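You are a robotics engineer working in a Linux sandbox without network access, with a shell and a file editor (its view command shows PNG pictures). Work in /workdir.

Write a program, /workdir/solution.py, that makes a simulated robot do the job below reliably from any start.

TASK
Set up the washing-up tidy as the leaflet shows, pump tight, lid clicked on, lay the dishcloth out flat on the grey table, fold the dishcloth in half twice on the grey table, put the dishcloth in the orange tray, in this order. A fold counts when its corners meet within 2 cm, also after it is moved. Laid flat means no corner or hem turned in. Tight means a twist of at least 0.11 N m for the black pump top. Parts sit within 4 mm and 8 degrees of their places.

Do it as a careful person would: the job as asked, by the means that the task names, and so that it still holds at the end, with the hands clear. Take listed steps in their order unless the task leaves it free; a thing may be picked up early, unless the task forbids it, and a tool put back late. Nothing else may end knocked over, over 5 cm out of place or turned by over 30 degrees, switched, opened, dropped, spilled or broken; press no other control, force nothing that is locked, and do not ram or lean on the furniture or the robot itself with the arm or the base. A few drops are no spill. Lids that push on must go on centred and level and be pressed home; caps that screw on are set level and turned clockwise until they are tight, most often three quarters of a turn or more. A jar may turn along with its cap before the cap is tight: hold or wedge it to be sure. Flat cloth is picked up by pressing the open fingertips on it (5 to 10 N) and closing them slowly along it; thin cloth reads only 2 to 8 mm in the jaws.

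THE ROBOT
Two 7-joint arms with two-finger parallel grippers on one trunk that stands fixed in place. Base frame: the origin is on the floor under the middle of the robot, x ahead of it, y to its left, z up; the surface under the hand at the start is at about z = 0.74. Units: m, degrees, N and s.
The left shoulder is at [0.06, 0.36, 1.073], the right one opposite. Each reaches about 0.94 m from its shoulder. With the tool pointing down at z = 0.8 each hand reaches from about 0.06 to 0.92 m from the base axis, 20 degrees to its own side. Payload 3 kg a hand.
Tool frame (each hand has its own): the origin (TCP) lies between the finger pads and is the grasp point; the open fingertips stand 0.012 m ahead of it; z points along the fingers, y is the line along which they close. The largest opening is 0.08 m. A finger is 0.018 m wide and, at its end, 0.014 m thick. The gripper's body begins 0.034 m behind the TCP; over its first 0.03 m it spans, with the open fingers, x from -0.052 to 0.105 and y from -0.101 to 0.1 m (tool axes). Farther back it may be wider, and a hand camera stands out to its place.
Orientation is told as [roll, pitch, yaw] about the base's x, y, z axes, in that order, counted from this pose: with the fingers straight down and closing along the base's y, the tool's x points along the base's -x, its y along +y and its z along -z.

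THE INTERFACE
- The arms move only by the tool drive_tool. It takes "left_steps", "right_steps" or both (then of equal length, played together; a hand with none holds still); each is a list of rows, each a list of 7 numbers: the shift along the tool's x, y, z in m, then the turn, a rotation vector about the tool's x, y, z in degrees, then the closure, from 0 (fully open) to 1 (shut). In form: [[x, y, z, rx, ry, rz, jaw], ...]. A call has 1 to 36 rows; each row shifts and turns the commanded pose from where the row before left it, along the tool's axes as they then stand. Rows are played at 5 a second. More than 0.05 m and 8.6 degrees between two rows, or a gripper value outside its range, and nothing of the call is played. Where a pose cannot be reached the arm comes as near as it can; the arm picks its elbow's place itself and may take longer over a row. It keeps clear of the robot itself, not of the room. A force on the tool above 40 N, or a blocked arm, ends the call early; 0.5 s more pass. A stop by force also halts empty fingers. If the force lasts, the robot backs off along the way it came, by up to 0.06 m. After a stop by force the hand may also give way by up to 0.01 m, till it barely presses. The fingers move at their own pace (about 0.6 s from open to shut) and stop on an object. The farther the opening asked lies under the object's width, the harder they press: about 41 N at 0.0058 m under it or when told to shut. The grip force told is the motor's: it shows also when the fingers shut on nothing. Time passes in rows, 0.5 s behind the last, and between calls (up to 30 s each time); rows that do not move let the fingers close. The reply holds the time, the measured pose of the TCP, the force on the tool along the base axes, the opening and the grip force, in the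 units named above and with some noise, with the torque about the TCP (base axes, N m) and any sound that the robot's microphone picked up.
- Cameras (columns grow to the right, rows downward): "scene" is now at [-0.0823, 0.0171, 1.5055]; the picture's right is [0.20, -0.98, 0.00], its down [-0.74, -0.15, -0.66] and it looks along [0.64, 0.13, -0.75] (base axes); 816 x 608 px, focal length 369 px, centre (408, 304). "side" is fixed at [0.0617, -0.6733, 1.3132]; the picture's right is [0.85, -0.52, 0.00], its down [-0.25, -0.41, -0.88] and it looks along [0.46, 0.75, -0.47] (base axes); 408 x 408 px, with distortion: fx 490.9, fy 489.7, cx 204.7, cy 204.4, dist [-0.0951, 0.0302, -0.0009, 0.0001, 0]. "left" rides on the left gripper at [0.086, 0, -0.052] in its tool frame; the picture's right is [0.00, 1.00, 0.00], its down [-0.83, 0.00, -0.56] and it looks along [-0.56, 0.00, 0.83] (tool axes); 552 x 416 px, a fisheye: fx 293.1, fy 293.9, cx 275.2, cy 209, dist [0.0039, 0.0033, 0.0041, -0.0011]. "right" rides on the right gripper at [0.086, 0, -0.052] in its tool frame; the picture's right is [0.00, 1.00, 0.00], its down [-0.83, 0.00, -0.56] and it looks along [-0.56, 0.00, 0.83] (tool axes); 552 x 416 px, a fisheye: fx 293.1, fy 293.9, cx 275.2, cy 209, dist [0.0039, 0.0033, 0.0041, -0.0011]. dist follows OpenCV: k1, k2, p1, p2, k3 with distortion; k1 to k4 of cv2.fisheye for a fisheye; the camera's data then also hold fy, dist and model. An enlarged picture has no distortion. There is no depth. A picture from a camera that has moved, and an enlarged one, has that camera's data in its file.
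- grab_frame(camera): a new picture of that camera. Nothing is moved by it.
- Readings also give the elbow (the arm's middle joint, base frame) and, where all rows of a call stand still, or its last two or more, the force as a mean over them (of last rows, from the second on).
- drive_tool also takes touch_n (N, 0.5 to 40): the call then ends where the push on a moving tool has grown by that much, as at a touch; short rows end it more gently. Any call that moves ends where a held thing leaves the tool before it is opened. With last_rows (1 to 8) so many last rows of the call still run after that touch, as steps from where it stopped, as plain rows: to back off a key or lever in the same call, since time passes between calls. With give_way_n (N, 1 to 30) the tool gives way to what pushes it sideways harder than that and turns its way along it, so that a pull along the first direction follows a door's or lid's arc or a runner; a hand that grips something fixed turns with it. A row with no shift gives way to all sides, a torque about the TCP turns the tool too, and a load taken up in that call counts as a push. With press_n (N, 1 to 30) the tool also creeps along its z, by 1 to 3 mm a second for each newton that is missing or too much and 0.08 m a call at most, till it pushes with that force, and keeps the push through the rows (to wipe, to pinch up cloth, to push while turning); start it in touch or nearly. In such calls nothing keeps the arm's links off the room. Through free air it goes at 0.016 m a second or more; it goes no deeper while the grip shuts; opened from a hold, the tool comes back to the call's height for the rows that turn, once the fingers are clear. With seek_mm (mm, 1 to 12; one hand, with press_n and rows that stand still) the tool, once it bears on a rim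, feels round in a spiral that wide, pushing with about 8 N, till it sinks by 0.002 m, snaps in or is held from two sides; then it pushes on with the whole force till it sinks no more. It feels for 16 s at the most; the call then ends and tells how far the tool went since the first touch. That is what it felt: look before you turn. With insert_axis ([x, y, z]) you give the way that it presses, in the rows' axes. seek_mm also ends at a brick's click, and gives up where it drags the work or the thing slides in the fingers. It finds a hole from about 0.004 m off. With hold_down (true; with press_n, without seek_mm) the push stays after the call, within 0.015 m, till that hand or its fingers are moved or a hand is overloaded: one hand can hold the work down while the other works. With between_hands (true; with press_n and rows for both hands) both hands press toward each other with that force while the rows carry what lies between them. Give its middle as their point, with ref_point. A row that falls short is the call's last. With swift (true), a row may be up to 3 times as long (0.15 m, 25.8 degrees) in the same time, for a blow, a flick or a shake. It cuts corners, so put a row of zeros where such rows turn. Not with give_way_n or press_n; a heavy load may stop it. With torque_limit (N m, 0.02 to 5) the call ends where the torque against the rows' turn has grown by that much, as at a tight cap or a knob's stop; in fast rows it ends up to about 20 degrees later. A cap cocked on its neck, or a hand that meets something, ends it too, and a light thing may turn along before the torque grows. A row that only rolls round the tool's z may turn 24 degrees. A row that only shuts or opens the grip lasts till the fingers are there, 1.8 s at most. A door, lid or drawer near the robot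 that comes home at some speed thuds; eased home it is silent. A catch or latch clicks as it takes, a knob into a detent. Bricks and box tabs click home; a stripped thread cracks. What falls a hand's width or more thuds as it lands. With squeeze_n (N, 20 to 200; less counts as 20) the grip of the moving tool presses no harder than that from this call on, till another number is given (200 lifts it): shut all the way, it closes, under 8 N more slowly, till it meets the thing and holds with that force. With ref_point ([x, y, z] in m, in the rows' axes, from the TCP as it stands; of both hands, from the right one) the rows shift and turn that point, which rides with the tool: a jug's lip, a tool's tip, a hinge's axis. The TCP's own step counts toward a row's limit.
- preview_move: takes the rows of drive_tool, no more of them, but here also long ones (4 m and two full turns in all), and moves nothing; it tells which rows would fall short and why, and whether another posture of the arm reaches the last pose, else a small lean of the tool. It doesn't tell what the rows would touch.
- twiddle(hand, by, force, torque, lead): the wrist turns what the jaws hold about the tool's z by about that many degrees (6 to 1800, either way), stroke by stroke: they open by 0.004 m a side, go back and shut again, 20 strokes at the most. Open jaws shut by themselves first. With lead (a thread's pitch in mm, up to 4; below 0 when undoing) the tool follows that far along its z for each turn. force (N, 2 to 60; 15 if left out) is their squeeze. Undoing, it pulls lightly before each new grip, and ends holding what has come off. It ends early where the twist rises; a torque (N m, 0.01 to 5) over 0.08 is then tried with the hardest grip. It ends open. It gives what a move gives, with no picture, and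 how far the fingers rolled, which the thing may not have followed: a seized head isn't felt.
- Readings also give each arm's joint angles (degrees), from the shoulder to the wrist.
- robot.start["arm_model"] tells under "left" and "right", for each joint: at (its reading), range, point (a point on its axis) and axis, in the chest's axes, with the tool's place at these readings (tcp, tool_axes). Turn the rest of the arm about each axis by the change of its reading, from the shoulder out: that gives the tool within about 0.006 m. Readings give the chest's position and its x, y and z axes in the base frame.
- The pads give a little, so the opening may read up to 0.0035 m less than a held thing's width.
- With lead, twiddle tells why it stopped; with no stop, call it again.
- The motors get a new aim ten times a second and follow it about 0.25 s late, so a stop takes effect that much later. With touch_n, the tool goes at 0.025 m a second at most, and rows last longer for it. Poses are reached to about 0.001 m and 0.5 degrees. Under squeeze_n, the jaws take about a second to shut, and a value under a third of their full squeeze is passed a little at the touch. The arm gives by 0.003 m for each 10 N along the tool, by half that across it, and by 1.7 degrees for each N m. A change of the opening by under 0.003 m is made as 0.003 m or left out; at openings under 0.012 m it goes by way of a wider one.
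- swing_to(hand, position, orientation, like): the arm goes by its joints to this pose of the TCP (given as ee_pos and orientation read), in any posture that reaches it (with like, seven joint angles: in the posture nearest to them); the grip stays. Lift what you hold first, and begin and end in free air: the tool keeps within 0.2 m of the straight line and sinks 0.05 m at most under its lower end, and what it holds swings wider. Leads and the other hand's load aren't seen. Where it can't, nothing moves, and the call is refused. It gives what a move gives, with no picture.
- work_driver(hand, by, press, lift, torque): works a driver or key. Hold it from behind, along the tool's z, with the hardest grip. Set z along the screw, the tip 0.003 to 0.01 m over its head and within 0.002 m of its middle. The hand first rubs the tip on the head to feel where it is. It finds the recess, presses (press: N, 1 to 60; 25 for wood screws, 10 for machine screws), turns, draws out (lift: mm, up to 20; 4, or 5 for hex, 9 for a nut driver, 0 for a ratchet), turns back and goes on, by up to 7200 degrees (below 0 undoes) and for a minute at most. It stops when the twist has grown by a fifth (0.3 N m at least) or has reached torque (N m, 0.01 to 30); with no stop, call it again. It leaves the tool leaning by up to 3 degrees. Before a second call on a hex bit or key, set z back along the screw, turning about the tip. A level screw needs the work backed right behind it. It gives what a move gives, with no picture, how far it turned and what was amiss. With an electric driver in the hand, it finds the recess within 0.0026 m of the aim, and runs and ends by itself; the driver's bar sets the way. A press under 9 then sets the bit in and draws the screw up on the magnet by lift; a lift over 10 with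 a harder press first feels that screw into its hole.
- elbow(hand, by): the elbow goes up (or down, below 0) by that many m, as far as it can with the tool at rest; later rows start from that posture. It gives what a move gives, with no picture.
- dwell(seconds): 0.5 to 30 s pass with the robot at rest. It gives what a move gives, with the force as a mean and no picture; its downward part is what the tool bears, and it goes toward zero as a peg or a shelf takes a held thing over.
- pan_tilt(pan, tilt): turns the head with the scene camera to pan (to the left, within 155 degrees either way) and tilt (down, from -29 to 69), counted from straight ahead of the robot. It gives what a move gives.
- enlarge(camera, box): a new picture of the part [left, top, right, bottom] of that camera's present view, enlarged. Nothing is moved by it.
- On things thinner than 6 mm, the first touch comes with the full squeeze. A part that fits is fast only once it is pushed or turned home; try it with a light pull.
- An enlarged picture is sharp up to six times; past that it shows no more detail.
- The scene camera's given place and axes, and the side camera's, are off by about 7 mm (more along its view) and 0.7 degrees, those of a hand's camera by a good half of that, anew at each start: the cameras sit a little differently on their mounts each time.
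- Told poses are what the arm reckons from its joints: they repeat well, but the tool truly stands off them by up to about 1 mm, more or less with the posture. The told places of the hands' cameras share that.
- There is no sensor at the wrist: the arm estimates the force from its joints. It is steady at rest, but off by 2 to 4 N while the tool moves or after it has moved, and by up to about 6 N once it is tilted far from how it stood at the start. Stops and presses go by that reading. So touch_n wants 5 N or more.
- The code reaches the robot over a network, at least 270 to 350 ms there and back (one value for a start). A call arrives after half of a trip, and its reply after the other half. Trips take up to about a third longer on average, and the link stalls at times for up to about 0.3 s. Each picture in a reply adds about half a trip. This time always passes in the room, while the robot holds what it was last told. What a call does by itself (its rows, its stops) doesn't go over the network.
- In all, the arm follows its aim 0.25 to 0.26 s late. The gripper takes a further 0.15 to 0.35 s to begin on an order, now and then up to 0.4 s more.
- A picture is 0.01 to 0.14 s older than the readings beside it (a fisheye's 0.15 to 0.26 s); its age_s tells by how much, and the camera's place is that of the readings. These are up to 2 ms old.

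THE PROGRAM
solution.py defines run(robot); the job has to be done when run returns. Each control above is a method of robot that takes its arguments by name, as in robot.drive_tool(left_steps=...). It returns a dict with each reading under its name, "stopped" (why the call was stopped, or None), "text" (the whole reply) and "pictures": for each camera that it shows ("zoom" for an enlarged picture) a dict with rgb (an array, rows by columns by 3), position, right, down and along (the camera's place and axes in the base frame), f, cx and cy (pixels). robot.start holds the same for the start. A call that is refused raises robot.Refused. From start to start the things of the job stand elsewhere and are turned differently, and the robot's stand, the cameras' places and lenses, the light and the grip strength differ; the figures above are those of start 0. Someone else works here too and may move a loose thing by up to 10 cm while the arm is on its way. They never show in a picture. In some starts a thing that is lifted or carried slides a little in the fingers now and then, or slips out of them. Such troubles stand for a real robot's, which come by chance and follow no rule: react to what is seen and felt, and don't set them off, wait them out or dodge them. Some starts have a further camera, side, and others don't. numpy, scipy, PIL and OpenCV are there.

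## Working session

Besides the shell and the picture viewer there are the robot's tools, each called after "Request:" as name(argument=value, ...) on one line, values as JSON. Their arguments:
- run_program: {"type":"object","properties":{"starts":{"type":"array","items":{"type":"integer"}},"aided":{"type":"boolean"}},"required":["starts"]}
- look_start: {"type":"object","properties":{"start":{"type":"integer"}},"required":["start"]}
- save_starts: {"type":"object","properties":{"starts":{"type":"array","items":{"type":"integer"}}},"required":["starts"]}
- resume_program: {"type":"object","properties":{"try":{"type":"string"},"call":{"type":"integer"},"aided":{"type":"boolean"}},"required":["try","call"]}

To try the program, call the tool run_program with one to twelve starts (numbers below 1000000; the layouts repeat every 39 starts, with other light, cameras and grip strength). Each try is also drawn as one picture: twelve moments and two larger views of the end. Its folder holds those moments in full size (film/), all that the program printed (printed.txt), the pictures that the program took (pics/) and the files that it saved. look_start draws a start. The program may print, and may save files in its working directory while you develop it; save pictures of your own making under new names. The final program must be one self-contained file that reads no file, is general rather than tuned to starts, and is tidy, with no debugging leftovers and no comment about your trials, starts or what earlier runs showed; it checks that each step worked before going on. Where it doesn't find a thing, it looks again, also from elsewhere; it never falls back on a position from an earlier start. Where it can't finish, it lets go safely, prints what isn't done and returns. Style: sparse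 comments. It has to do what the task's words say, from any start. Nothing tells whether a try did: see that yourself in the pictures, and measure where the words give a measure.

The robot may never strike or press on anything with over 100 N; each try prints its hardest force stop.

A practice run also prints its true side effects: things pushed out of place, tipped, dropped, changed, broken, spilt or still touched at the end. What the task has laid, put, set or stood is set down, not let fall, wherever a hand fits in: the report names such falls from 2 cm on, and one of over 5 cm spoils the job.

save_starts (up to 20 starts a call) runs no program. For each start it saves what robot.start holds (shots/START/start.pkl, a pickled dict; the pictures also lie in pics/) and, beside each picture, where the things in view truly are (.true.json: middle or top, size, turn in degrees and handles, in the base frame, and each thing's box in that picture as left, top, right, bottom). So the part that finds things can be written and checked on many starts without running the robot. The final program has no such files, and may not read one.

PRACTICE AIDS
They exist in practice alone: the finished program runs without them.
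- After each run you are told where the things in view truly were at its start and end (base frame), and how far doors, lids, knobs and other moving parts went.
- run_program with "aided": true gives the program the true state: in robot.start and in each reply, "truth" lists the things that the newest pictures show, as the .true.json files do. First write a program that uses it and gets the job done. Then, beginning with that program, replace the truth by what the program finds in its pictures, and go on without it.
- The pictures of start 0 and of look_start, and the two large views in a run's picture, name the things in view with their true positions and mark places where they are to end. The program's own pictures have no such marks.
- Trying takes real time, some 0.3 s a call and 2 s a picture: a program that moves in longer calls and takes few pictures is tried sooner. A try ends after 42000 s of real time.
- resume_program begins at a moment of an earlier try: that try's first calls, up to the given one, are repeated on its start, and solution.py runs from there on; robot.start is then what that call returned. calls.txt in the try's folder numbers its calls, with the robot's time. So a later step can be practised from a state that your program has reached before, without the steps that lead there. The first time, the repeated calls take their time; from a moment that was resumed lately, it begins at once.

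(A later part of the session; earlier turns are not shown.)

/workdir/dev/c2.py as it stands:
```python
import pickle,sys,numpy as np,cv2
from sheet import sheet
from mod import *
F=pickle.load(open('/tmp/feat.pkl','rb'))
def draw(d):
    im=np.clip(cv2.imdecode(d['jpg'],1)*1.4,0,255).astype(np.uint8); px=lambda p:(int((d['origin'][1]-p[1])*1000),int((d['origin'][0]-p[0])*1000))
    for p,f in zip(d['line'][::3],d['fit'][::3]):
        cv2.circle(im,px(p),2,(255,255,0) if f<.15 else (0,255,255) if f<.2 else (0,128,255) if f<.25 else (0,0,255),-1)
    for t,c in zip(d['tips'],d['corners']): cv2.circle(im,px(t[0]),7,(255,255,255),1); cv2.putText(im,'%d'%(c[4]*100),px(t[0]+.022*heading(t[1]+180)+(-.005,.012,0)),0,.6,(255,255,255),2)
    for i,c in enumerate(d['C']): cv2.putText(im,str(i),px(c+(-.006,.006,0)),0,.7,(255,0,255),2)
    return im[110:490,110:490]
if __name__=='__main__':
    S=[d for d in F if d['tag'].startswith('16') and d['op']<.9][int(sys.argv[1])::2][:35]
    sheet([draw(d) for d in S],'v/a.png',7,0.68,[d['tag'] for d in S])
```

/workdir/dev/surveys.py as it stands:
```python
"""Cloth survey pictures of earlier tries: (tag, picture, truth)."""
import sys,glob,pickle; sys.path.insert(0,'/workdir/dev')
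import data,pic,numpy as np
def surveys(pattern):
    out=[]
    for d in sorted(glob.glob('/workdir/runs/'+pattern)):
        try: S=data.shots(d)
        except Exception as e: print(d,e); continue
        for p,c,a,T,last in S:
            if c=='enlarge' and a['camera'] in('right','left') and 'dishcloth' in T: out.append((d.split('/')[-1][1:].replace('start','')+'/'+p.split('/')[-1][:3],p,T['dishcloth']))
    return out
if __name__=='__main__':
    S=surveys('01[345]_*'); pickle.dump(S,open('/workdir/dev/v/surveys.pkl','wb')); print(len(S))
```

```bash
cd /workdir && cat dev/cl4.py
```

```text
# A way to take the cloth: the place down from the held hem and along it, the closing direction, the opening, where the cloth leaves the jaws,
# the hand's shift as the jaws open, and how far the way into the cloth is turned from straight down it.
Nip = namedtuple('Nip', 'down along angle opening foot shift bias')
NIPS = {'bis': Nip(0.014, 0.014, 45, 0.036, (0.027, 0.027), 0.022, 45),
        'cross': Nip(0.022, 0.022, -45, 0.046, (0.022, 0.03), 0, 45),
        'hem': Nip(0.02, 0, 90, 0.056, (0.02, 0.08), 0.028, 0)}
Pinch = namedtuple('Pinch', 'pos inward opening slack', defaults=[0])
Hold = namedtuple('Hold', 'station flip skew lean end_lean')


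def cloth_truth(say=None):
    c = _LOG['truth']['dishcloth']
    if say is not None: log('CLOTH', say, c['own_corners'], c['lies_open'], c['top_z'])
    return np.array(c['own_corners']), c['lies_open']


def spins(v):
    return spin(v.reshape(-1, 3)).reshape(v.shape + (3,))


def cloth_axes(hand, style, pos, inward, share=1):
    """Closing along `inward`, leaning about that line; off the table, the tool also leans to keep the wrist in easy reach."""
    flip, skew, lean, end_lean = np.asarray(style, float).T
    inward, lean = np.broadcast_arrays(inward + (1 - share) * skew, lean + share * (end_lean - lean))
    axes = spins(lean[..., None] * heading(inward)) @ spins((inward + flip)[..., None] * UP) @ tool_axes(0)
    wrist = pos - 0.207 * axes[..., 2] - hand.chain.points[0]
    height = pos[..., 2] - TABLE
    excess = (np.clip(norm(wrist) - 0.755, 0, 0.1) * np.clip((height - 0.04) / 0.06, 0, 1)
              - np.clip(0.29 - norm(wrist[..., :2]), 0, 0.1) * np.clip((height - 0.025) / 0.035, 0, 1))
    return spins(300 * excess[..., None] * unit(np.cross(wrist, UP))) @ axes


class Laundry:
    def __init__(self, body, room):
        self.body, self.room = body, room
        self.hands = body.left, body.right
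        self.n = 0
        self.middle = room.wall - 0.459
        self.lane = self.middle - 0.16
        self.near = max(room.front + 0.025, 0.34)
        self.centre = vec(self.near + 0.165, self.lane, TABLE)
        self.holds = {}
        self.offset = np.zeros(3)

    def solids(self):
        return self.room.solids('cloth', *self.ignored)
    ignored = ()

    def park(self, hand):
        pos = vec(0.4, self.lane + 0.36 * hand.side, 1.08)
        if norm(hand.pos - pos) > 0.03:
            options = [(pos, tool_axes(yaw), abs(yaw) / 50, None) for yaw in (0, -20, 20)]
            hand.swing(hand.stations(options, self.solids(), hand.gap, 0.0), self.solids())

    def look(self, hand):
        self.body.call('grab_frame', camera=hand.name)

    def scene(self, tag):
        self.body.call('enlarge', camera='scene', box=[300, 190, 620, 430])
        C, op = cloth_truth(tag)
        o = (self.hands[0].pos + self.hands[1].pos) / 2
        log('STATE', tag, op, ' '.join('(%4.0f %4.0f %4.0f)' % tuple(q) for q in 1000 * (C - at_height(o, o[2] if 'hang' in tag else TABLE + .001))))
        return C, op

    def view(self, hand, centre, distance, leans=(0, 10, 20), yaws=np.arange(-180, 180, 15.0)):
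        self.park(hand.other)
        hand.swing(hand.stations(viewpoints(centre, distance, leans, yaws), self.room.solids(), hand.gap, 0.0), self.room.solids())
        return View(self.body.call('enlarge', camera=hand.name, box=[110, 0, 440, 295])['pictures']['zoom'])

    def survey(self, tag, centre=None, distance=0.45):
        centre = self.centre if centre is None else centre
        view = self.view(self.body.right, centre, distance)
        C, op = cloth_truth(tag)
        outline = Outline(view, centre)
        outline.corners = [outline.corner(t) for t in outline.tips()] if tag.startswith('pass') else []
        near = [C[c.number] - c.pos for c in outline.corners if c.misfit < 0.14 and norm((C[c.number] - c.pos)[:2]) < 0.012 and C[c.number, 2] < TABLE + 0.005]
        if near: self.offset = at_height(np.median(near, 0), 0)
        log('   offset', self.offset, len(near))
        im = outline.image[..., ::-1].astype(np.uint8).copy(); self.n += 1
        px = lambda p: (int((outline.grid[0, 0, 1] - p[1]) * 1000), int((outline.grid[0, 0, 0] - p[0]) * 1000))
        for i, c in enumerate(C - self.offset): cv2.circle(im, px(c), 2, (0, 0, 255), -1); cv2.putText(im, str(i), px(c), 0, 0.5, (0, 255, 255))
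        cv2.putText(im, '%s %.2f' % (tag, op), (85, 110), 0, 0.7, (0, 255, 255), 2)
        cv2.imwrite('top%02d.png' % self.n, im[70:530, 70:530])
        return outline

    def tray_grips(self, pose):
        ahead = max((s * pose.axes[:, 1] for s in (1, -1)), key=lambda a: a[0])
        return at_height(pose.pos - 0.1185 * ahead, TABLE + 0.02), bearing(ahead)

    def slide_tray(self, goal):
        hand, room = self.body.right, self.room
        rim, yaw = self.tray_grips(room.things['tray'])
        end, end_yaw = self.tray_grips(goal)
        hand.set_gap(0.03)
        options = [(rim, tool_axes(yaw + turn, pitch), abs(pitch) / 10, None) for turn in (-90, 90) for pitch in (0, -15, 15)]
        stations = hand.stations(options, room.solids('cloth', 'tray'), 0.03, 0.07)
        corner = vec(min(rim[0], end[0]), (end if end[0] > rim[0] else rim)[1], rim[2])
        way = np.vstack([np.linspace(rim, corner, 4), np.linspace(corner, end, 10)])
        turned = np.r_[np.linspace(0, 1, 4), np.ones(10)] if end[0] > rim[0] else np.r_[np.zeros(4), np.linspace(0, 1, 10)]
        axes = spins(turned[:, None, None] * (end_yaw - yaw) * UP) @ np.array([s.axes for s in stations])
        q, fine = hand.chain.follow(np.array([s.q for s in stations]), np.broadcast_to(way[:, None], axes.shape[:-1]), axes)
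        extra = 20 * ~fine.all(0) + np.maximum(15 - hand.chain.leeway(q).min(0), 0) / 5 + crowding(clearance(room.solids('cloth', 'tray')[1:], hand.hull(q)).min(0))
        stations = sorted((s._replace(cost=s.cost + e) for s, e in zip(stations, extra)), key=lambda s: s.cost); log('   tray cost %.1f' % stations[0].cost)
        station = hand.swing(stations, room.solids('cloth'))
        hand.move(station.pos, touch_n=8)
        hand.set_gap(0)
        axes = spin((end_yaw - yaw) * UP) @ station.axes
        self.duet({hand: [(corner, axes if end[0] > rim[0] else station.axes), (end, axes)]}, step=0.025, turn=4, check=False)
        hand.set_gap(0.03)
        hand.move(hand.pos + 0.1 * UP)
        room.things['tray'] = goal

    def finger(self, pos, yaws):
        """Brings the shut fingertips of the better placed hand to just over a point."""
        low = at_height(pos, TABLE + 0.021)
        options = [(low, tool_axes(yaw), 0, None) for yaw in yaws]
        found = [(s[0].cost + 3 * hand.side * (self.lane - pos[1]), hand.side, s) for hand in self.hands for s in [hand.stations(options, self.solids(), 0.0, 0.08, alone=True)] if s]
        if not found: raise Trouble('the cloth cannot be reached')
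        _, side, stations = min(found, key=lambda f: f[0])
        hand = self.hands[side < 0]
        self.park(hand.other)
        hand.set_gap(0)
        hand.swing(stations, self.solids())
        hand.move(at_height(pos, TABLE + 0.03))
        return hand

    def tug(self, pos, shift):
        hand = self.finger(pos, bearing(shift) + np.array([0, 180, 30, -30, 150, -150]))
        self.bear({hand: pos}, 4)
        hand.move(hand.aim.pos + shift, step=0.008)
        self.rise([hand])

    def sweep(self, pos, inward, variant):
        at = lambda s, z: at_height(pos + (s + 0.009) * heading(inward), TABLE + 0.012 + z)
        hand = self.finger(at(0.05, 0), [inward, inward + 180])
        way = [(0.05, 0.004), (0.034, 0.004), (0.02, 0.012), (0.008, 0.012), (-0.008, 0.007)] if variant else [(0.05, 0.004), (0.02, 0.004), (0.006, 0.006), (-0.008, 0.006)]
        self.duet({hand: [(at(*p), None) for p in way]}, step=0.005, check=False)
        self.bear({hand: hand.aim.pos}, 5)
        self.rise([hand])

    def plan(self, pinches, courses):
        """Postures from which the hands can pinch and then follow their courses of (position, closing direction, share)."""
        solids, plans = self.solids(), []
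        for hand, pinch in pinches.items():
            low = at_height(pinch.pos, TABLE + 0.021)
            styles = lattice([-90, 90], np.linspace(-pinch.slack, pinch.slack, 5 if pinch.slack else 1), [0, -15, 15, -30, 30], [0])
            options = [(low, axes, abs(style[1]) / 20 + abs(style[2]) / 15, tuple(style[:3])) for style, axes in zip(styles, cloth_axes(hand, styles, low, pinch.inward, 0))]
            stations = hand.stations(options, solids, pinch.opening, 0.07, alone=True, keep=len(options))
            stations = [s for i, s in enumerate(stations) if sum(s.tag == t.tag for t in stations[:i]) < 2]
            holds = [Hold(s, *s.tag, lean) for s in stations for lean in (0, -15, 15, -30, 30) if abs(lean - s.tag[2]) <= (30 if pinch.slack else 15)]
            if not holds:
                return 99, None
            pos, *rest = (np.array(column)[:, None] for column in zip((low, pinch.inward, 0), *courses[hand]))
            axes = cloth_axes(hand, [h[1:] for h in holds], pos, *rest)
            q, fine = hand.chain.follow(np.array([h.station.q for h in holds]), np.broadcast_to(pos, axes.shape[:-1]), axes)
            cost = (np.array([h.station.cost + (abs(h.end_lean) + abs(h.end_lean - h.lean)) / 30 for h in holds])
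                    + np.maximum(20 - hand.chain.leeway(q).min(0), 0) / 10 + np.maximum(50 - q[..., 3].min(0), 0) / 6
                    + 20 * (1 - fine.mean(0)) + 20 * ~fine.all(0))
            order = np.argsort(cost)
            keep = [i for n, i in enumerate(order) if sum(holds[i][1:4] == holds[j][1:4] for j in order[:n]) < (1 if pinch.slack else 4)][:36]
            hulls = hand.hull(q[np.r_[0:len(q) - 1:2, -1]][:, keep])
            room = clearance(solids[1:], hulls).min(0)
            plans.append(([holds[i] for i in keep], cost[keep] + crowding(room / 2) + 20 * (room < 0.003), hulls))
        (firsts, first_cost, first_hulls), (seconds, second_cost, second_hulls) = plans
        apart = np.array([separation(first_hulls[:, i, None], second_hulls).min(0) for i in range(len(firsts))])
        cost = first_cost[:, None] + second_cost + crowding(apart / 2) + 40 * (apart < 0.004)
        i, j = np.unravel_index(cost.argmin(), cost.shape)
        return cost[i, j], dict(zip(pinches, (firsts[i], seconds[j])))

    def pinch(self, pinches, holds, force=7):
        """The hands hover, go down and pinch; returns those that hold cloth."""
        self.holds = holds
        self.body.play({h: [(h.aim.pos, h.aim.axes, 1 - p.opening / OPEN)] for h, p in pinches.items()})
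        middle = np.mean([p.pos for p in pinches.values()], 0)
        for hand in sorted(pinches, key=lambda h: h.side):
            if hand.side < 0: self.park(hand.other)
            station = holds[hand].station
            aside = station.above + 0.04 * unit(at_height(station.pos - middle, 0)) + 0.02 * UP
            q = hand.chain.approach(station.q, aside, station.axes, 5)
            if norm(hand.chain.pose(q)[0] - aside) < 0.001 and q[3] > 30:
                station = station._replace(above=aside, q=q)
            hand.swing([station], self.solids())
            p = pinches[hand]; log('   pinch', hand.name, p.pos, 'dir %.0f' % p.inward, np.array(holds[hand][1:]), 'yaw %.0f' % (bearing(-station.axes[:, 0])), np.round(hand.q))
        self.duet({h: [(s.above, s.axes), (at_height(s.pos, TABLE + 0.034 + self.thick), s.axes), (at_height(s.pos, TABLE + 0.026 + self.thick), s.axes)] for h, (s, *_) in holds.items()}, step=0.025)
        if force: self.bear({h: s.pos for h, (s, *_) in holds.items()}, force)
        else: self.duet({h: [(at_height(s.pos, TABLE + 0.0135 + self.thick + 0.009 * norm(h.axes[:2, 2])), s.axes)] for h, (s, *_) in holds.items()}, step=0.005)
        self.body.play({h: [(h.aim.pos, h.aim.axes, 1 - (0.014 + share * (p.opening - 0.014)) * (share > 0) / OPEN) for share in np.linspace(1, 0, 9)[1:]] for h, p in pinches.items()})
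        if any(h.gap > 0.012 for h in holds):
            self.body.play({h: h.path(count=2) for h in holds})
        log('   HELD', [(h.name[0], h.gap) for h in holds])
        return [h for h in holds if h.gap > 0.0012]
    thick = 0

    def bear(self, places, force):
        """Sets the fingertips down at these places till each hand bears on the table with about that force."""
        rest = {h: h.force[2] for h in places}
        heights = {h: TABLE + 0.0135 + 0.009 * norm(h.axes[:2, 2]) + self.thick - GIVE * force * 0.7 for h in places}
        for attempt in range(4):
            count = max(len(h.path(at_height(p, heights[h]), count=1 if attempt else 4)) for h, p in places.items())
            ways = {h: h.path(at_height(p, heights[h]), count=count) for h, p in places.items()}
            self.body.play({h: way + way[-1:] for h, way in ways.items()})
            missing = {h: force - (h.force[2] - rest[h] + (h.pos[2] - heights[h]) / GIVE) / 2 for h in places}
            log('   bear', [(round(h.force[2] - rest[h], 1), round((h.pos[2] - heights[h]) / GIVE, 1)) for h in places])
            if max(np.abs(list(missing.values()))) < 0.3 * force + 0.5:
                break
            heights = {h: heights[h] - GIVE * missing[h] for h in places}

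    def follow(self, courses, **options):
        return self.duet({h: [(p, cloth_axes(h, self.holds[h][1:], p, *rest)) for p, *rest in course]
                          for h, course in courses.items()}, **options)

    def duet(self, ways, step=0.03, turn=7.0, check=True, **options):
        paths = {hand: [] for hand in ways}
        for goals in zip(*ways.values()):
            starts = {hand: paths[hand][-1] if paths[hand] else hand.aim for hand in ways}
            count = max(len(hand.path(*goal, step, turn, start=starts[hand])) for hand, goal in zip(ways, goals))
            for hand, goal in zip(ways, goals):
                paths[hand] += hand.path(*goal, step, turn, count, starts[hand])
        Q = {}
        if check:
            S = {}
            for hand, poses in paths.items():
                q, fine = hand.chain.follow(hand.q, np.array([p[0] for p in poses]), np.array([p[1] for p in poses]))
                S[hand] = hand.spheres(q); Q[hand] = q[-1]
                room = clearance(self.solids()[1:], S[hand]).min()
                if not fine.all() or room < 0.005: log('   WARN', hand.name, 'fine %.2f' % fine.mean(), 'room %.3f' % room, np.round(q[-1]))
            if len(S) == 2:
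                gap = min(clearance([cluster(a)], b) for a, b in zip(*S.values()))
                if gap < 0.01: log('   WARN hands %.3f' % gap)
        reply = self.body.play(paths, **options)
        for h, q in Q.items():
            if np.abs(q - h.q).max() > 6 and not reply['stopped']: log('   DRIFT', h.name, np.round(q), np.round(h.q))
        return reply

    def let_go(self, shifts, openings, pulls=None):
        """Opens by degrees while each hand shifts, so that the finger on the cloth's side stays where it is."""
        shares = np.linspace(0, 1, 6)
        paths = {h: [(h.aim.pos + lagging * shift, h.aim.axes, 1 - max(share * openings[h], 0.014) / OPEN)
                     for lagging, share in zip(shares, [*shares[1:], 1])] for h, shift in shifts.items()}
        if pulls:
            for h, path in paths.items():
                path += [(path[-1][0] + s * pulls[h], *path[-1][1:]) for s in np.linspace(0, 1, 5)]
        self.body.play(paths)

    def rise(self, hands):
        middle = np.mean([h.aim.pos for h in hands], 0)
        self.duet({h: [(at_height(h.aim.pos, max(h.aim.pos[2] + 0.02, TABLE + 0.06)), None),
                       (at_height(h.aim.pos + 0.02 * unit(h.aim.pos - middle), max(h.aim.pos[2] + 0.04, TABLE + 0.11)), None)] for h in hands}, check=False)

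    def give_up(self, pinches):
        self.let_go({h: np.zeros(3) for h in pinches}, {h: p.opening for h, p in pinches.items()}); self.rise(list(pinches))

    def laying(self, drop, low, y, mode):
        """Way of the hands that lays down what hangs `drop` below them."""
        front, near = self.room.front, self.near
        if mode == 'edge':
            back, end, sunk = front - (0.06 if front > 0.28 else 0.04), near + drop + 0.005, np.clip(0.4 * drop, 0.065, 0.12)
            profile = [(back, drop + 0.06), (back, sunk), (front + 0.03, sunk - 0.005), (end - 0.04, low + 0.015), (end, low)]
        elif mode == 'ramp':
            back, end = near - 0.05, near + drop + 0.05
            profile = [(back, drop + 0.06), (back, drop + 0.035), (back + 0.12, drop - 0.025), (end - 0.03, low + 0.015), (end, low)]
        else:
            back, end = min(front + 0.44, 0.81, near + drop + 0.13), near + 0.02
            profile = [(back, drop + 0.06), (back, drop + 0.025), (back - 0.07, drop - 0.02), (end + 0.04, low + 0.03), (end, low)]
        corners = np.array([vec(x, y, TABLE + h) for x, h in profile])
        return [corners[0]] + [p for a, b in zip(corners, corners[1:]) for p in np.linspace(a, b, 2 + int(norm(b - a) / 0.09))[1:]]

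    def shake(self):
        shifts = [0.07, -0.07] * 3 + [0, 0, 0]
        self.body.play({h: [(h.aim.pos + vec(s, 0, 0), h.aim.axes, h.jaw) for s in shifts] for h in self.hands}, swift=True)

    def plan_spread(self, tips, nips, centre, edge, slack):
        left, right = self.hands
        across = at_height(tips[0].pos - tips[1].pos, 0)
        swing = wrap(90 - bearing(across))
        if abs(swing) > 115:
            return 99, None
        away = (centre - tips[0].pos) @ np.cross(across, UP) < 0
        nips, pinches, senses = dict(zip(self.hands, nips)), {}, {}
        for hand, tip in zip(self.hands, tips):
            nip, senses[hand] = nips[hand], hand.side * (1 if away else -1)
            down = tip.inward - nip.bias * senses[hand]
            pinches[hand] = Pinch(tip.pos + nip.down * heading(down) + nip.along * heading(down + 90 * senses[hand]), down + senses[hand] * nip.angle, nip.opening, slack)
        across = pinches[left].pos - pinches[right].pos
        middle, span = at_height(pinches[right].pos + across / 2, TABLE + 0.1), norm(across)
        way = self.laying(sum(CLOTH) - edge - 0.022, 0.036, self.lane, 'edge' if away else 'toward')
        top = vec(np.clip(middle[0] - 0.1 * away, self.near + 0.08, 0.62), self.lane, 1.11)
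        closing, lifts, courses = {}, {}, {}
        for hand, pinch in pinches.items():
            turn = swing + wrap(180 * away + senses[hand] * nips[hand].angle - pinch.inward - swing)
            closing[hand] = pinch.inward + turn
            arm = hand.side * unit(across) / 2
            lifts[hand] = [(middle - 0.03 * UP + arm * max(0.92 * span, 0.19), pinch.inward, 0)] + [
                (middle + s * (top - middle) + spin(s * wrap(90 - bearing(across)) * UP) @ arm * max(0.92 * span, 0.205), pinch.inward + s * turn, s) for s in np.linspace(0, 1, 9)[1:]]
            out = vec(0, hand.side * (edge - sum(n.foot[1] for n in nips.values())) / 2, 0)
            courses[hand] = lifts[hand] + [(p + out, closing[hand], 1) for p in [top, *way, at_height(way[-1] + nips[hand].shift * heading(180 * (not away)), TABLE + 0.02)]]
        cost, holds = self.plan(pinches, courses)
        return cost + 4 * (not away), (pinches, holds, lifts, top, closing, away, nips, edge)

    def spread(self, plan, shaking):
        left, right = self.hands
        pinches, holds, lifts, top, closing, away, nips, edge = plan
        if len(self.pinch(pinches, holds, 8)) < 2:
            return self.give_up(pinches)
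        if norm(left.pos - right.pos) < 0.19:
            self.duet({h: [(h.pos + 0.015 * UP, None)] for h in pinches}, check=False)
            if self.follow({h: lift[:1] for h, lift in lifts.items()}, step=0.005, touch_n=7)['stopped']:
                log('   TOO SHORT'); return self.give_up(pinches)
        else:
            self.follow({h: lift[:1] for h, lift in lifts.items()})
        self.follow({h: lift[1:] for h, lift in lifts.items()}, step=0.048, turn=8.4)
        if min(left.gap, right.gap) > 0.0008:
            self.duet({h: [(top + vec(0, 0.21 * h.side, 0), None)] for h in pinches}, step=0.0035, touch_n=5, check=False)
        span = norm(left.pos - right.pos)
        log('   SPAN %.3f edge %.3f' % (span, span + sum(n.foot[1] for n in nips.values())), 'away' if away else 'toward')
        ahead = heading(180 * (not away))
        way = self.laying(sum(CLOTH) - edge - 0.022, 0.036, self.lane, 'edge' if away else 'toward')
        bar = lambda points, slack=0.002: {h: [(p + vec(0, (span / 2 - slack) * h.side, 0), closing[h], 1) for p in points] for h in pinches}
        for attempt in range(2):
            self.scene('hang')
            self.follow(bar(way), step=0.03)
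            C, op = self.scene('laid')
            far = np.argsort(C @ ahead)[:2]
            if attempt or not shaking or op > 0.93 and abs(norm(C[far[0]] - C[far[1]]) - edge) < 0.012 and C[far, 2].max() < TABLE + 0.012: break
            self.follow(bar([at_height(way[-1] - 0.06 * ahead, TABLE + 0.15), top], 0.008), step=0.045)
            self.scene('hang0')
            self.shake(); log('   SHAKEN', left.gap, right.gap)
        self.bear({h: h.aim.pos for h in pinches}, 4)
        self.let_go({h: -nips[h].shift * heading(closing[h]) for h in pinches}, {h: nips[h].opening + 0.002 for h in pinches},
                    {h: 0.01 * ahead + vec(0, 0.003 * h.side, 0) for h in pinches})
        self.rise(self.hands)
        return True

    def plan_drape(self, points, opening, way):
        """Pinches across the line through the two points, lifts, turns that line along y and follows the way."""
        plans, middle = [], np.mean(points, 0)
        for first, second in (points, points[::-1]):
            swing = wrap(90 - bearing(first - second))
            if abs(swing) > 115: continue
            high = at_height(middle, way[0][2])
            stops = [(at_height(middle, z), 0) for z in np.linspace(TABLE + 0.045, high[2], 3)[:2]] + [(high + s * (way[0] - high), s) for s in np.linspace(0, 1, 7)] + [(p, 1) for p in way[1:]]
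            pinches = {h: Pinch(p, -swing, opening) for h, p in zip(self.hands, (first, second))}
            courses = {h: [(p + spin(s * swing * UP) @ (pinch.pos - middle), (s - 1) * swing, min(n / 8, 1)) for n, (p, s) in enumerate(stops)] for h, pinch in pinches.items()}
            cost, holds = self.plan(pinches, courses)
            plans.append((cost, pinches, holds, courses))
        log('   drape options', [round(p[0], 1) for p in plans])
        return min(plans, key=lambda p: p[0])

    def drape(self, tag, plan, force, least, shift, again=()):
        cost, pinches, holds, courses = plan
        hands = list(pinches)
        self.pinch(pinches, holds, force)
        if min(h.gap for h in hands) < least:
            self.give_up(pinches); return False
        self.follow({h: c[:9] for h, c in courses.items()}, step=0.03)
        self.scene(tag + ' hang')
        self.follow({h: c[9:] for h, c in courses.items()}, step=0.02)
        self.scene(tag + ' laid')
        half = norm(hands[0].aim.pos - hands[1].aim.pos) / 2
        for name, way in again:
            bar = lambda points: {h: [(p + vec(0, half * h.side, 0), 0, 1) for p in points] for h in hands}
            self.follow(bar([at_height(hands[0].aim.pos / 2 + hands[1].aim.pos / 2 - vec(0.05, 0, 0), way[0][2]), way[0]]), step=0.035)
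            if 'shake' in name: self.shake()
            self.follow(bar(way[1:]), step=0.02)
            self.scene(tag + ' laid ' + name)
        for h in hands: self.look(h)
        self.left_at = [at_height(h.pos, TABLE) for h in hands]
        if shift < 0:
            self.bear({h: h.aim.pos for h in hands}, 4)
        self.let_go({h: vec(abs(shift), 0, 0) for h in hands}, {h: 0.04 if shift < 0 else 0.03 for h in hands})
        self.rise(hands)
        return True


def fake_quad(q, stage): return q


def spread_of(C): return norm(C[:, None] - C).max()


def hem_point(outline, start, toward, reach):
    """The place on the outline `reach` short of the point nearest `toward`, coming from `start`."""
    n = len(outline.edge)
    i, j = (norm((outline.edge - p)[:, :2]).argmin() for p in (start, toward))
    sense = 1 if (j - i) % n < n / 2 else -1
    arc = outline.edge[(i + sense * np.arange((sense * (j - i)) % n + 1)) % n]
    ok = np.flatnonzero((norm(arc - arc[-1]) > reach) & (norm(arc - arc[0]) < 0.225))
    if not len(ok): return None
    p = arc[ok[-1]]
    near = (outline.mask > 0) & (norm(outline.grid - p) < 0.018)
    return Tip(p, bearing(outline.grid[near].mean(0) - p), 0.5)


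def gather_views(job, room):
    left, right = job.hands
    parts = np.mean([p.pos for n, p in room.things.items() if n not in ('tray', 'leaflet')], 0); parts[2] = TABLE
    heap = at_height(room.cloth[:, :3].mean(0), TABLE)
    for hand, centre, distance, leans, yaws in [(left, parts, 0.46, (0, 10), (0, -15, 15)), (left, parts, 0.4, (15, 5, 25), (90, 75, 105, 60)),
                                                (left, heap, 0.35, (20, 10), (-60, -45, -75)), (left, parts, 0.4, (10, 0), (-165, -150, -180, -135)),
                                                (right, heap, 0.35, (20, 10), (60, 45, 75)), (right, heap, 0.35, (10, 0), (165, 150, 180, 135)), (right, heap, 0.35, (10, 0), (-60, -45, -75, -30))]:
        try: job.view(hand, centre, distance, leans, yaws)
        except Trouble as e: log('   no view', hand.name, yaws, e)
```

```bash
cd /workdir && cat dev/x2.py && cat dev/c1.py && cat dev/c3.py
```

```text
Step = namedtuple('Step', 'pos axes gap')


def refined(pos, axes):
    """Paths (first index along them) with poses put in between so that no step is long."""
    more_pos, more_axes = [pos[0]], [axes[0]]
    for i in range(len(pos) - 1):
        shift, turn = pos[i + 1] - pos[i], spin_of(axes[i + 1] @ np.swapaxes(axes[i], -1, -2))
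        count = int(np.ceil(max(norm(shift).max() / 0.04, norm(turn).max() / 10)))
        for share in np.arange(1, count + 1) / max(count, 1):
            more_pos.append(pos[i] + share * shift)
            more_axes.append(spin(share * turn) @ axes[i])
    return np.array(more_pos), np.array(more_axes)


def choose(job, candidates, rise=0.07):
    """candidates: {hand: [(cost, [Step], tag)]}; the cheapest courses that the arms can follow together."""
    solids, plans = job.solids(), []
    for hand, courses in candidates.items():
        options = [(steps[0].pos, steps[0].axes, cost, n) for n, (cost, steps, _) in enumerate(courses)]
        stations = hand.stations(options, solids, courses[0][1][0].gap, rise, alone=True, keep=len(options))
        if not stations: return 99, None
        pos, axes = (np.array([[step[i] for step in courses[s.tag][1]] for s in stations]).swapaxes(0, 1) for i in range(2))
        pos, axes = np.concatenate([[pos[0] + rise / 2 * UP], pos]), np.concatenate([axes[:1], axes])
        pos, axes = refined(pos, axes)
        q, fine = hand.chain.follow(np.array([s.q for s in stations]), pos, axes)
        hulls = hand.hull(q[np.linspace(0, len(q) - 1, 14).astype(int)])
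        room = np.minimum(clearance(solids[1:], hand.chain.spheres(q)) / 2, clearance(solids[1:], carried(PALM, pos, axes))).min(0)
        cost = (np.array([s.cost for s in stations]) + np.maximum(20 - hand.chain.leeway(q).min(0), 0) / 10 + np.maximum(50 - q[..., 3].min(0), 0) / 6
                + 20 * (1 - fine.mean(0)) + 20 * ~fine.all(0) + crowding(room) + 20 * (room < 0.002))
        keep = np.argsort(cost)[:24]
        plans.append(([(stations[i], *courses[stations[i].tag][1:]) for i in keep], cost[keep], hulls[:, keep]))
    if len(plans) == 1:
        return plans[0][1][0], dict(zip(candidates, plans[0][0]))
    (firsts, first_cost, first_hulls), (seconds, second_cost, second_hulls) = plans
    apart = np.array([separation(first_hulls[:, i, None], second_hulls).min(0) for i in range(len(firsts))])
    cost = first_cost[:, None] + second_cost + crowding(apart / 2) + 40 * (apart < 0.004)
    i, j = np.unravel_index(cost.argmin(), cost.shape)
    log('   apart %.3f' % apart[i, j])
    return cost[i, j], dict(zip(candidates, (firsts[i], seconds[j])))


def arrive(job, plan):
    job.body.play({h: [(h.aim.pos, h.aim.axes, 1 - steps[0].gap / OPEN)] for h, (_, steps, _) in plan.items()})
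    middle = np.mean([station.pos for station, *_ in plan.values()], 0)
    for n, hand in enumerate(sorted(plan, key=lambda h: h.side)):
        if n == 0: job.park(hand.other)
        station = plan[hand][0]
        aside = station.above + 0.04 * unit(at_height(station.pos - middle, 0)) + 0.02 * UP
        q = hand.chain.approach(station.q, aside, station.axes, 5)
        if len(plan) == 2 and norm(hand.chain.pose(q)[0] - aside) < 0.001 and q[3] > 30:
            station = station._replace(above=aside, q=q)
        hand.swing([station], job.solids())
    job.duet({h: [(s.above, s.axes), (s.pos, s.axes)] for h, (s, *_) in plan.items()}, step=0.025)


def perform(job, plan, first, last, step=0.02, turn=7.0, jaw=0.01, **options):
    paths = {h: [] for h in plan}
    for goals in zip(*(steps[first:last] for _, steps, _ in plan.values())):
        starts = {h: paths[h][-1] if paths[h] else (*h.aim, h.jaw) for h in plan}
        count = max(max(len(h.path(g.pos, g.axes, step, turn, start=starts[h])), np.ceil(abs(OPEN * (1 - starts[h][2]) - g.gap) / jaw)) for h, g in zip(plan, goals))
        for h, g in zip(plan, goals):
            way = h.path(g.pos, g.axes, step, turn, count, starts[h])
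            paths[h] += [(p, a, j) for (p, a, _), j in zip(way, np.linspace(starts[h][2], 1 - g.gap / OPEN, len(way) + 1)[1:])]
    return job.body.play(paths, **options)


def slide(job, start, end, turn, thick, force=4, gap=0.07):
    plans = []
    for hand in job.hands:
        courses = [(0, [Step(at_height(start + s * (end - start), TABLE + 0.028), tool_axes(yaw + s * turn), gap) for s in np.linspace(0, 1, 9)], yaw) for yaw in np.arange(-180, 180, 30.0)]
        plans.append(choose(job, {hand: courses}))
    cost, plan = min(plans, key=lambda p: p[0])
    (hand, (station, steps, yaw)), = plan.items()
    log('   slide', hand.name, yaw, 'cost %.1f' % cost)
    arrive(job, plan)
    job.thick = thick
    job.bear({hand: start}, force)
    job.duet({hand: [(at_height(s.pos, hand.aim.pos[2]), s.axes) for s in steps[1:]]}, step=0.012, turn=6, check=False)
    hand.move(hand.aim.pos + 0.08 * UP, step=0.02)


def scoop_course(tip, inward, overhang, flip, tilt=35, depth=0.018):
    d = heading(inward)
    axes = tilted(inward, flip, tilt)
    sine, cosine = np.sin(np.radians(tilt)), np.cos(np.radians(tilt))
    lower = lambda s, h, gap: Step(at_height(tip, TABLE + h) + s * d - 0.012 * axes[:, 2] + gap / 2 * (cosine * d + sine * UP), axes, gap)
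    under, sunk, rest = depth * sine, min(0.027, 0.078 * sine - 0.014), overhang + 0.004 - depth
    top = (overhang + 0.004 - rest * sine, 0.004 + rest * cosine)
    return [lower(-0.01, 0.025, 0.078), lower(-0.01, -sunk, 0.078), lower(under, -sunk, 0.078), lower(under, -0.012, 0.078), lower(0.6 * under + 0.4 * top[0], 0.002, 0.078),
            lower(*top, 0.06), lower(*top, 0.014), lower(*top, 0)]


def tilted(inward, flip, tilt):
    return spin(tilt * np.cross(heading(inward), UP)) @ tool_axes(inward + flip)


def page_course(tip, inward, overhang, goal, length, flip, lean, tilt=35, depth=0.018, end_tilt=35):
    end_height, short = max(0.028, 0.0011 * end_tilt), depth + 0.007 - 0.012 * np.sin(np.radians(end_tilt))
    turned = lambda a: tilted(inward, flip, a)
    steps = scoop_course(tip, inward, overhang, flip, tilt, depth)
    tip, goal = at_height(tip, TABLE), at_height(goal, TABLE); span = norm(goal - tip); way = unit(goal - tip)
    for s, h, a in [(-0.72, 0.5, tilt), (-0.35, 0.75, 22), (0, 0.82, 0), (0.35, 0.72, -0.6 * end_tilt), (0.62, 0.48, -end_tilt)]:
        steps.append(Step(tip + (1 + s) * span / 2 * way + h * length / 2 * UP, turned(a), 0))
    end = goal - short * way + end_height * UP
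    steps += [Step(end, turned(-end_tilt), 0), Step(end, turned(-end_tilt), 0.014), Step(end, turned(-end_tilt), 0.022),
              Step(end + 0.04 * way + 0.004 * UP, turned(-0.8 * end_tilt), 0.022), Step(end + 0.045 * way + 0.07 * UP, turned(-0.5 * end_tilt), 0.022)]
    return steps


def carry_course(tip, inward, overhang, goal, direction, flip, tilt=35, depth=0.026, end_tilt=35):
    """The held corner ends at goal, with the packet along `direction` from it (the same side up)."""
    steps = scoop_course(tip, inward, overhang, flip, tilt, depth)
    d, e, start = heading(inward), heading(direction), steps[-1].pos
    direction = inward + wrap(direction - inward)
    at = lambda s, h, a, gap=0: Step(at_height(goal + s * e, TABLE + h), tilted(direction, flip, a), gap)
    steps += [Step(start + 0.04 * d + 0.08 * UP, steps[0].axes, 0), Step(start + 0.13 * d + 0.22 * UP, tilted(inward, flip, 20), 0),
              at(0.21, 0.25, 20), at(0.2, 0.2, 30), at(0.13, 0.14, end_tilt), at(0.07, 0.085, end_tilt), at(0.024, 0.04, end_tilt),
              at(0.024, 0.04, end_tilt, 0.014), at(0.024, 0.042, end_tilt, 0.026), at(-0.02, 0.055, end_tilt, 0.026), at(-0.02, 0.12, end_tilt, 0.026)]
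    return steps


def carry(job, tip, tray, sides):
    """sides: the packet's long and short side as vectors from the tip."""
    diagonal = sides[0] + sides[1]
    courses = []
    for sign in (1, -1):
        turn = bearing(sign * tray.axes[:, 1]) - bearing(sides[0])
        new = spin(turn * UP) @ diagonal
        for flip in (-90, 90):
            courses.append((abs(wrap(turn)) / 90, carry_course(tip, bearing(diagonal), job.room.front - tip[0], tray.pos - new / 2, bearing(new), flip), (round(wrap(turn)), flip)))
    job.ignored = ('tray',)
    cost, plan = min((choose(job, {h: courses}, 0.03) for h in job.hands), key=lambda p: p[0])
    print('carry cost %.1f' % cost, plan and {h.name: p[2] for h, p in plan.items()})
    if cost > 19: raise Trouble('no plan')
    hand = list(plan)[0]
    arrive(job, plan)
    perform(job, plan, 1, 3, step=0.012, touch_n=10); snap(job, hand, 'under'); state(job, 'under')
    perform(job, plan, 3, 6, step=0.005); snap(job, hand, 'raised'); state(job, 'raised')
    perform(job, plan, 6, 8, step=0.006); job.body.play({h: h.path(count=2) for h in plan}); snap(job, hand, 'shut'); state(job, 'shut')
    print('   gaps', [h.gap for h in plan])
    perform(job, plan, 8, 11, step=0.025); state(job, 'hang'); job.scene('hang')
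    perform(job, plan, 11, 15, step=0.015); snap(job, hand, 'end'); state(job, 'end')
    perform(job, plan, 15, 19, step=0.012); snap(job, hand, 'free'); return state(job, 'free')


def page(job, tag, tips, goals, length, leans=(0,), **kw):
    """tips, goals: left first"""
    plans = []
    for hands in ([job.hands] if len(tips) == 2 else [(h,) for h in job.hands]):
        plans.append(choose(job, {h: [(abs(lean) / 15 + (35 - et) / 10, page_course(t, 0, job.room.front - t[0], g, length, flip, lean, end_tilt=et, **kw), (flip, lean, et)) for flip in (-90, 90) for lean in leans for et in (35, 25, 15, 5)] for h, t, g in zip(hands, tips, goals)}, 0.03))
    cost, plan = min(plans, key=lambda p: p[0])
    print(tag, plan and [np.round(p[0].q) for p in plan.values()], 'cost %.1f' % cost, plan and {h.name: p[2] for h, p in plan.items()})
    if cost > 19: raise Trouble('no plan')
    hand = list(plan)[0]
    arrive(job, plan)
    perform(job, plan, 1, 3, step=0.012, touch_n=10); snap(job, hand, 'under'); state(job, 'under')
    perform(job, plan, 3, 6, step=0.005); snap(job, hand, 'raised'); state(job, 'raised')
    perform(job, plan, 6, 8, step=0.006); job.body.play({h: h.path(count=2) for h in plan}); snap(job, hand, 'shut'); state(job, 'shut')
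    print('   gaps', [h.gap for h in plan])
    perform(job, plan, 8, 11); snap(job, hand, 'top'); state(job, 'top')
    perform(job, plan, 11, 14, step=0.015); snap(job, hand, 'end'); state(job, 'end')
    perform(job, plan, 14, 18, step=0.012); snap(job, hand, 'free'); return state(job, 'free')
"""Features of cloth outlines with truth."""
import sys,pickle,json,glob,time; sys.path.insert(0,'/workdir/dev')
import numpy as np, cv2, mod
from mod import *
from surveys import surveys
def hem_fit(o):
    along=np.r_[0,np.cumsum(norm(np.diff(ndimage.gaussian_filter1d(o.edge,4,axis=0,mode='wrap'),axis=0)))]
    s=np.arange(0,along[-1],0.001)
    line=np.stack([np.interp(s,along,c) for c in ndimage.gaussian_filter1d(o.edge,4,axis=0,mode='wrap').T],-1)
    inward=np.cross(UP,unit(ndimage.gaussian_filter1d(line,9,axis=0,order=1,mode='wrap')))
    inward*=np.sign(((o.centre-line)*inward).sum())
    G=o.at(np.pad(line[:,None]+np.arange(-11,44)[:,None]*0.001*inward[:,None],((20,19),(0,0),(0,0)),mode='wrap'))
    best=np.full(len(s),9.0)
    for n in range(4):
        for ph in np.arange(0,0.034,0.002):
            pts=CORNERS[n]+(0.1+ph+np.arange(40)*0.001)[:,None,None]*heading(90*n)[:2]+np.arange(-6,38)[:,None]*0.001*heading(90*n+90)[:2]
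            best=np.minimum(best,np.sqrt(np.maximum(cv2.matchTemplate(G,plaid(pts),cv2.TM_SQDIFF).min(1),0)/(40*44)))
    return line,best
def pictures():
    for tag,p,t in surveys('01[3456]_*'):
        d=json.load(open(p[:-3]+'json'))
        if d['along'][2]>-0.9 or t['lies_open']>0.97: continue
        d['rgb']=cv2.imread(p)[...,::-1]
        v=View(d); c=v.project(at_height(np.array(t['centre']),TABLE))
        if norm(c/np.array(d['rgb'].shape[1::-1])-.5)>.3: continue
        yield tag,v,t
if __name__=='__main__':
  out=[]
  for tag,v,t in pictures():
    C=np.array(t['own_corners'])
    if (norm(C[:,None]-C)+np.eye(4)).min(1).max()<0.05: continue
    try: o=Outline(v,at_height(np.array(t['centre']),TABLE))
    except Trouble: continue
    if o.mask[[0,-1]].any() or o.mask[:,[0,-1]].any(): continue
    line,fit=hem_fit(o); tips=o.tips()
    out.append(dict(tag=tag,line=line,fit=fit,tips=[tuple(x) for x in tips],corners=[tuple(o.corner(x)) for x in tips],C=C,op=t['lies_open'],area=o.area,centre=o.centre,origin=o.grid[0,0].copy(),jpg=cv2.imencode('.jpg',o.image[...,::-1].astype(np.uint8))[1]))
  print(len(out)); pickle.dump(out,open('/tmp/feat.pkl','wb'))
  import collections; print(sorted(collections.Counter(round(d['op'],1) for d in out).items()))
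from c2 import *
from scipy.optimize import minimize
import sys
names=['1','cm_min','cm_max','fill_min','fill_max','hem_mean','hem_good','kinks','dents','len','chord','short','long']
def feats(d):
    line=d['line']; n=len(line); tips=d['tips']; I=[int(norm((line-t[0])[:,:2]).argmin()) for t in tips]
    tang=np.unwrap(np.radians(bearing(ndimage.gaussian_filter1d(line,5,axis=0,order=1,mode='wrap'))))
    turn=np.degrees(np.gradient(tang)); turn*=np.sign(turn.sum())
    out=[]
    for a in range(len(tips)):
        for b in range(len(tips)):
            L=(I[b]-I[a])%n
            ch=norm(tips[a][0]-tips[b][0])
            if a==b or not 150<L<380 or ch<0.125: continue
            arc=(I[a]+np.arange(20,L-20))%n
            cm=sorted([d['corners'][a][4],d['corners'][b][4]]); fl=sorted([tips[a][2],tips[b][2]])
            kinks=sum(0.44-tips[k][2] for k in range(len(tips)) if 15<(I[k]-I[a])%n<L-15)
            dents=-np.minimum(turn[arc],0).sum()/100
            x=[1,cm[0],cm[1],fl[0],fl[1],np.minimum(d['fit'][arc],.3).mean(),(d['fit'][arc]<.17).mean(),kinks,dents,L/1000,ch,max(.25-L/1000,0),max(L/1000-.33,0)]
            C=d['C']; da=norm((C-tips[a][0])[:,:2]); db=norm((C-tips[b][0])[:,:2])
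            y=any(da[i]<.028 and db[j]<.028 and (i-j)%2 for i in range(4) for j in range(4))
            out.append((np.array(x,float),y,a,b))
    return out
for d in F: d['pairs']=feats(d)
G=[d for d in F if d['pairs'] and d['op']<.93 and not(d['op']<.6 and (norm(d['C'][:,None]-d['C'])+np.eye(4)).min(1).max()<.07)]
X=np.array([p[0] for d in G for p in d['pairs']]); Y=np.array([p[1] for d in G for p in d['pairs']])
def fit(cols):
    Z=X[:,cols]; sd=Z.std(0); sd[sd==0]=10
    f=lambda w:np.logaddexp(0,-(2*Y-1)*(Z@(w/sd))).sum()+.3*(w**2*(sd<10)).sum()
    r=minimize(f,np.zeros(len(cols))); w=np.zeros(len(names)); w[cols]=r.x/sd
    ok=[max(d['pairs'],key=lambda p:p[0]@w)[1] for d in G if any(p[1] for p in d['pairs'])]
    print('loss %.1f'%r.fun,'top ok %d/%d'%(sum(ok),len(ok)),{names[c]:round(w[c],1) for c in cols}); return w
print(len(G),len(Y),Y.sum())
fit(list(range(13)))
for cols in ([0,1,2,3,4,7,8,10,11,12],[0,1,2,4,7,8,11,12],[0,2,4,8,10],[0,1,2,4,8,11],[0,1,2,4,5,8,11],[0,1,2,3,4,8,9,12],[0,1,2,7,8,10],[0,1,2,4,7,8,11]): w=fit(cols)
ims=[];L=[]
for d in G:
    p=max(d['pairs'],key=lambda p:p[0]@w)
    if not p[1] and (any(q[1] for q in d['pairs']) or d['tag'][:2]=='27'):
        im=draw(d); px=lambda p:(int((d['origin'][1]-p[1])*1000)-110,int((d['origin'][0]-p[0])*1000)-110)
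        cv2.line(im,px(d['tips'][p[2]][0]),px(d['tips'][p[3]][0]),(255,0,0),2); ims.append(im); L.append(d['tag']+' %.1f'%(p[0]@w))
sheet(ims[:28],'v/a.png',7,.68,L)
```

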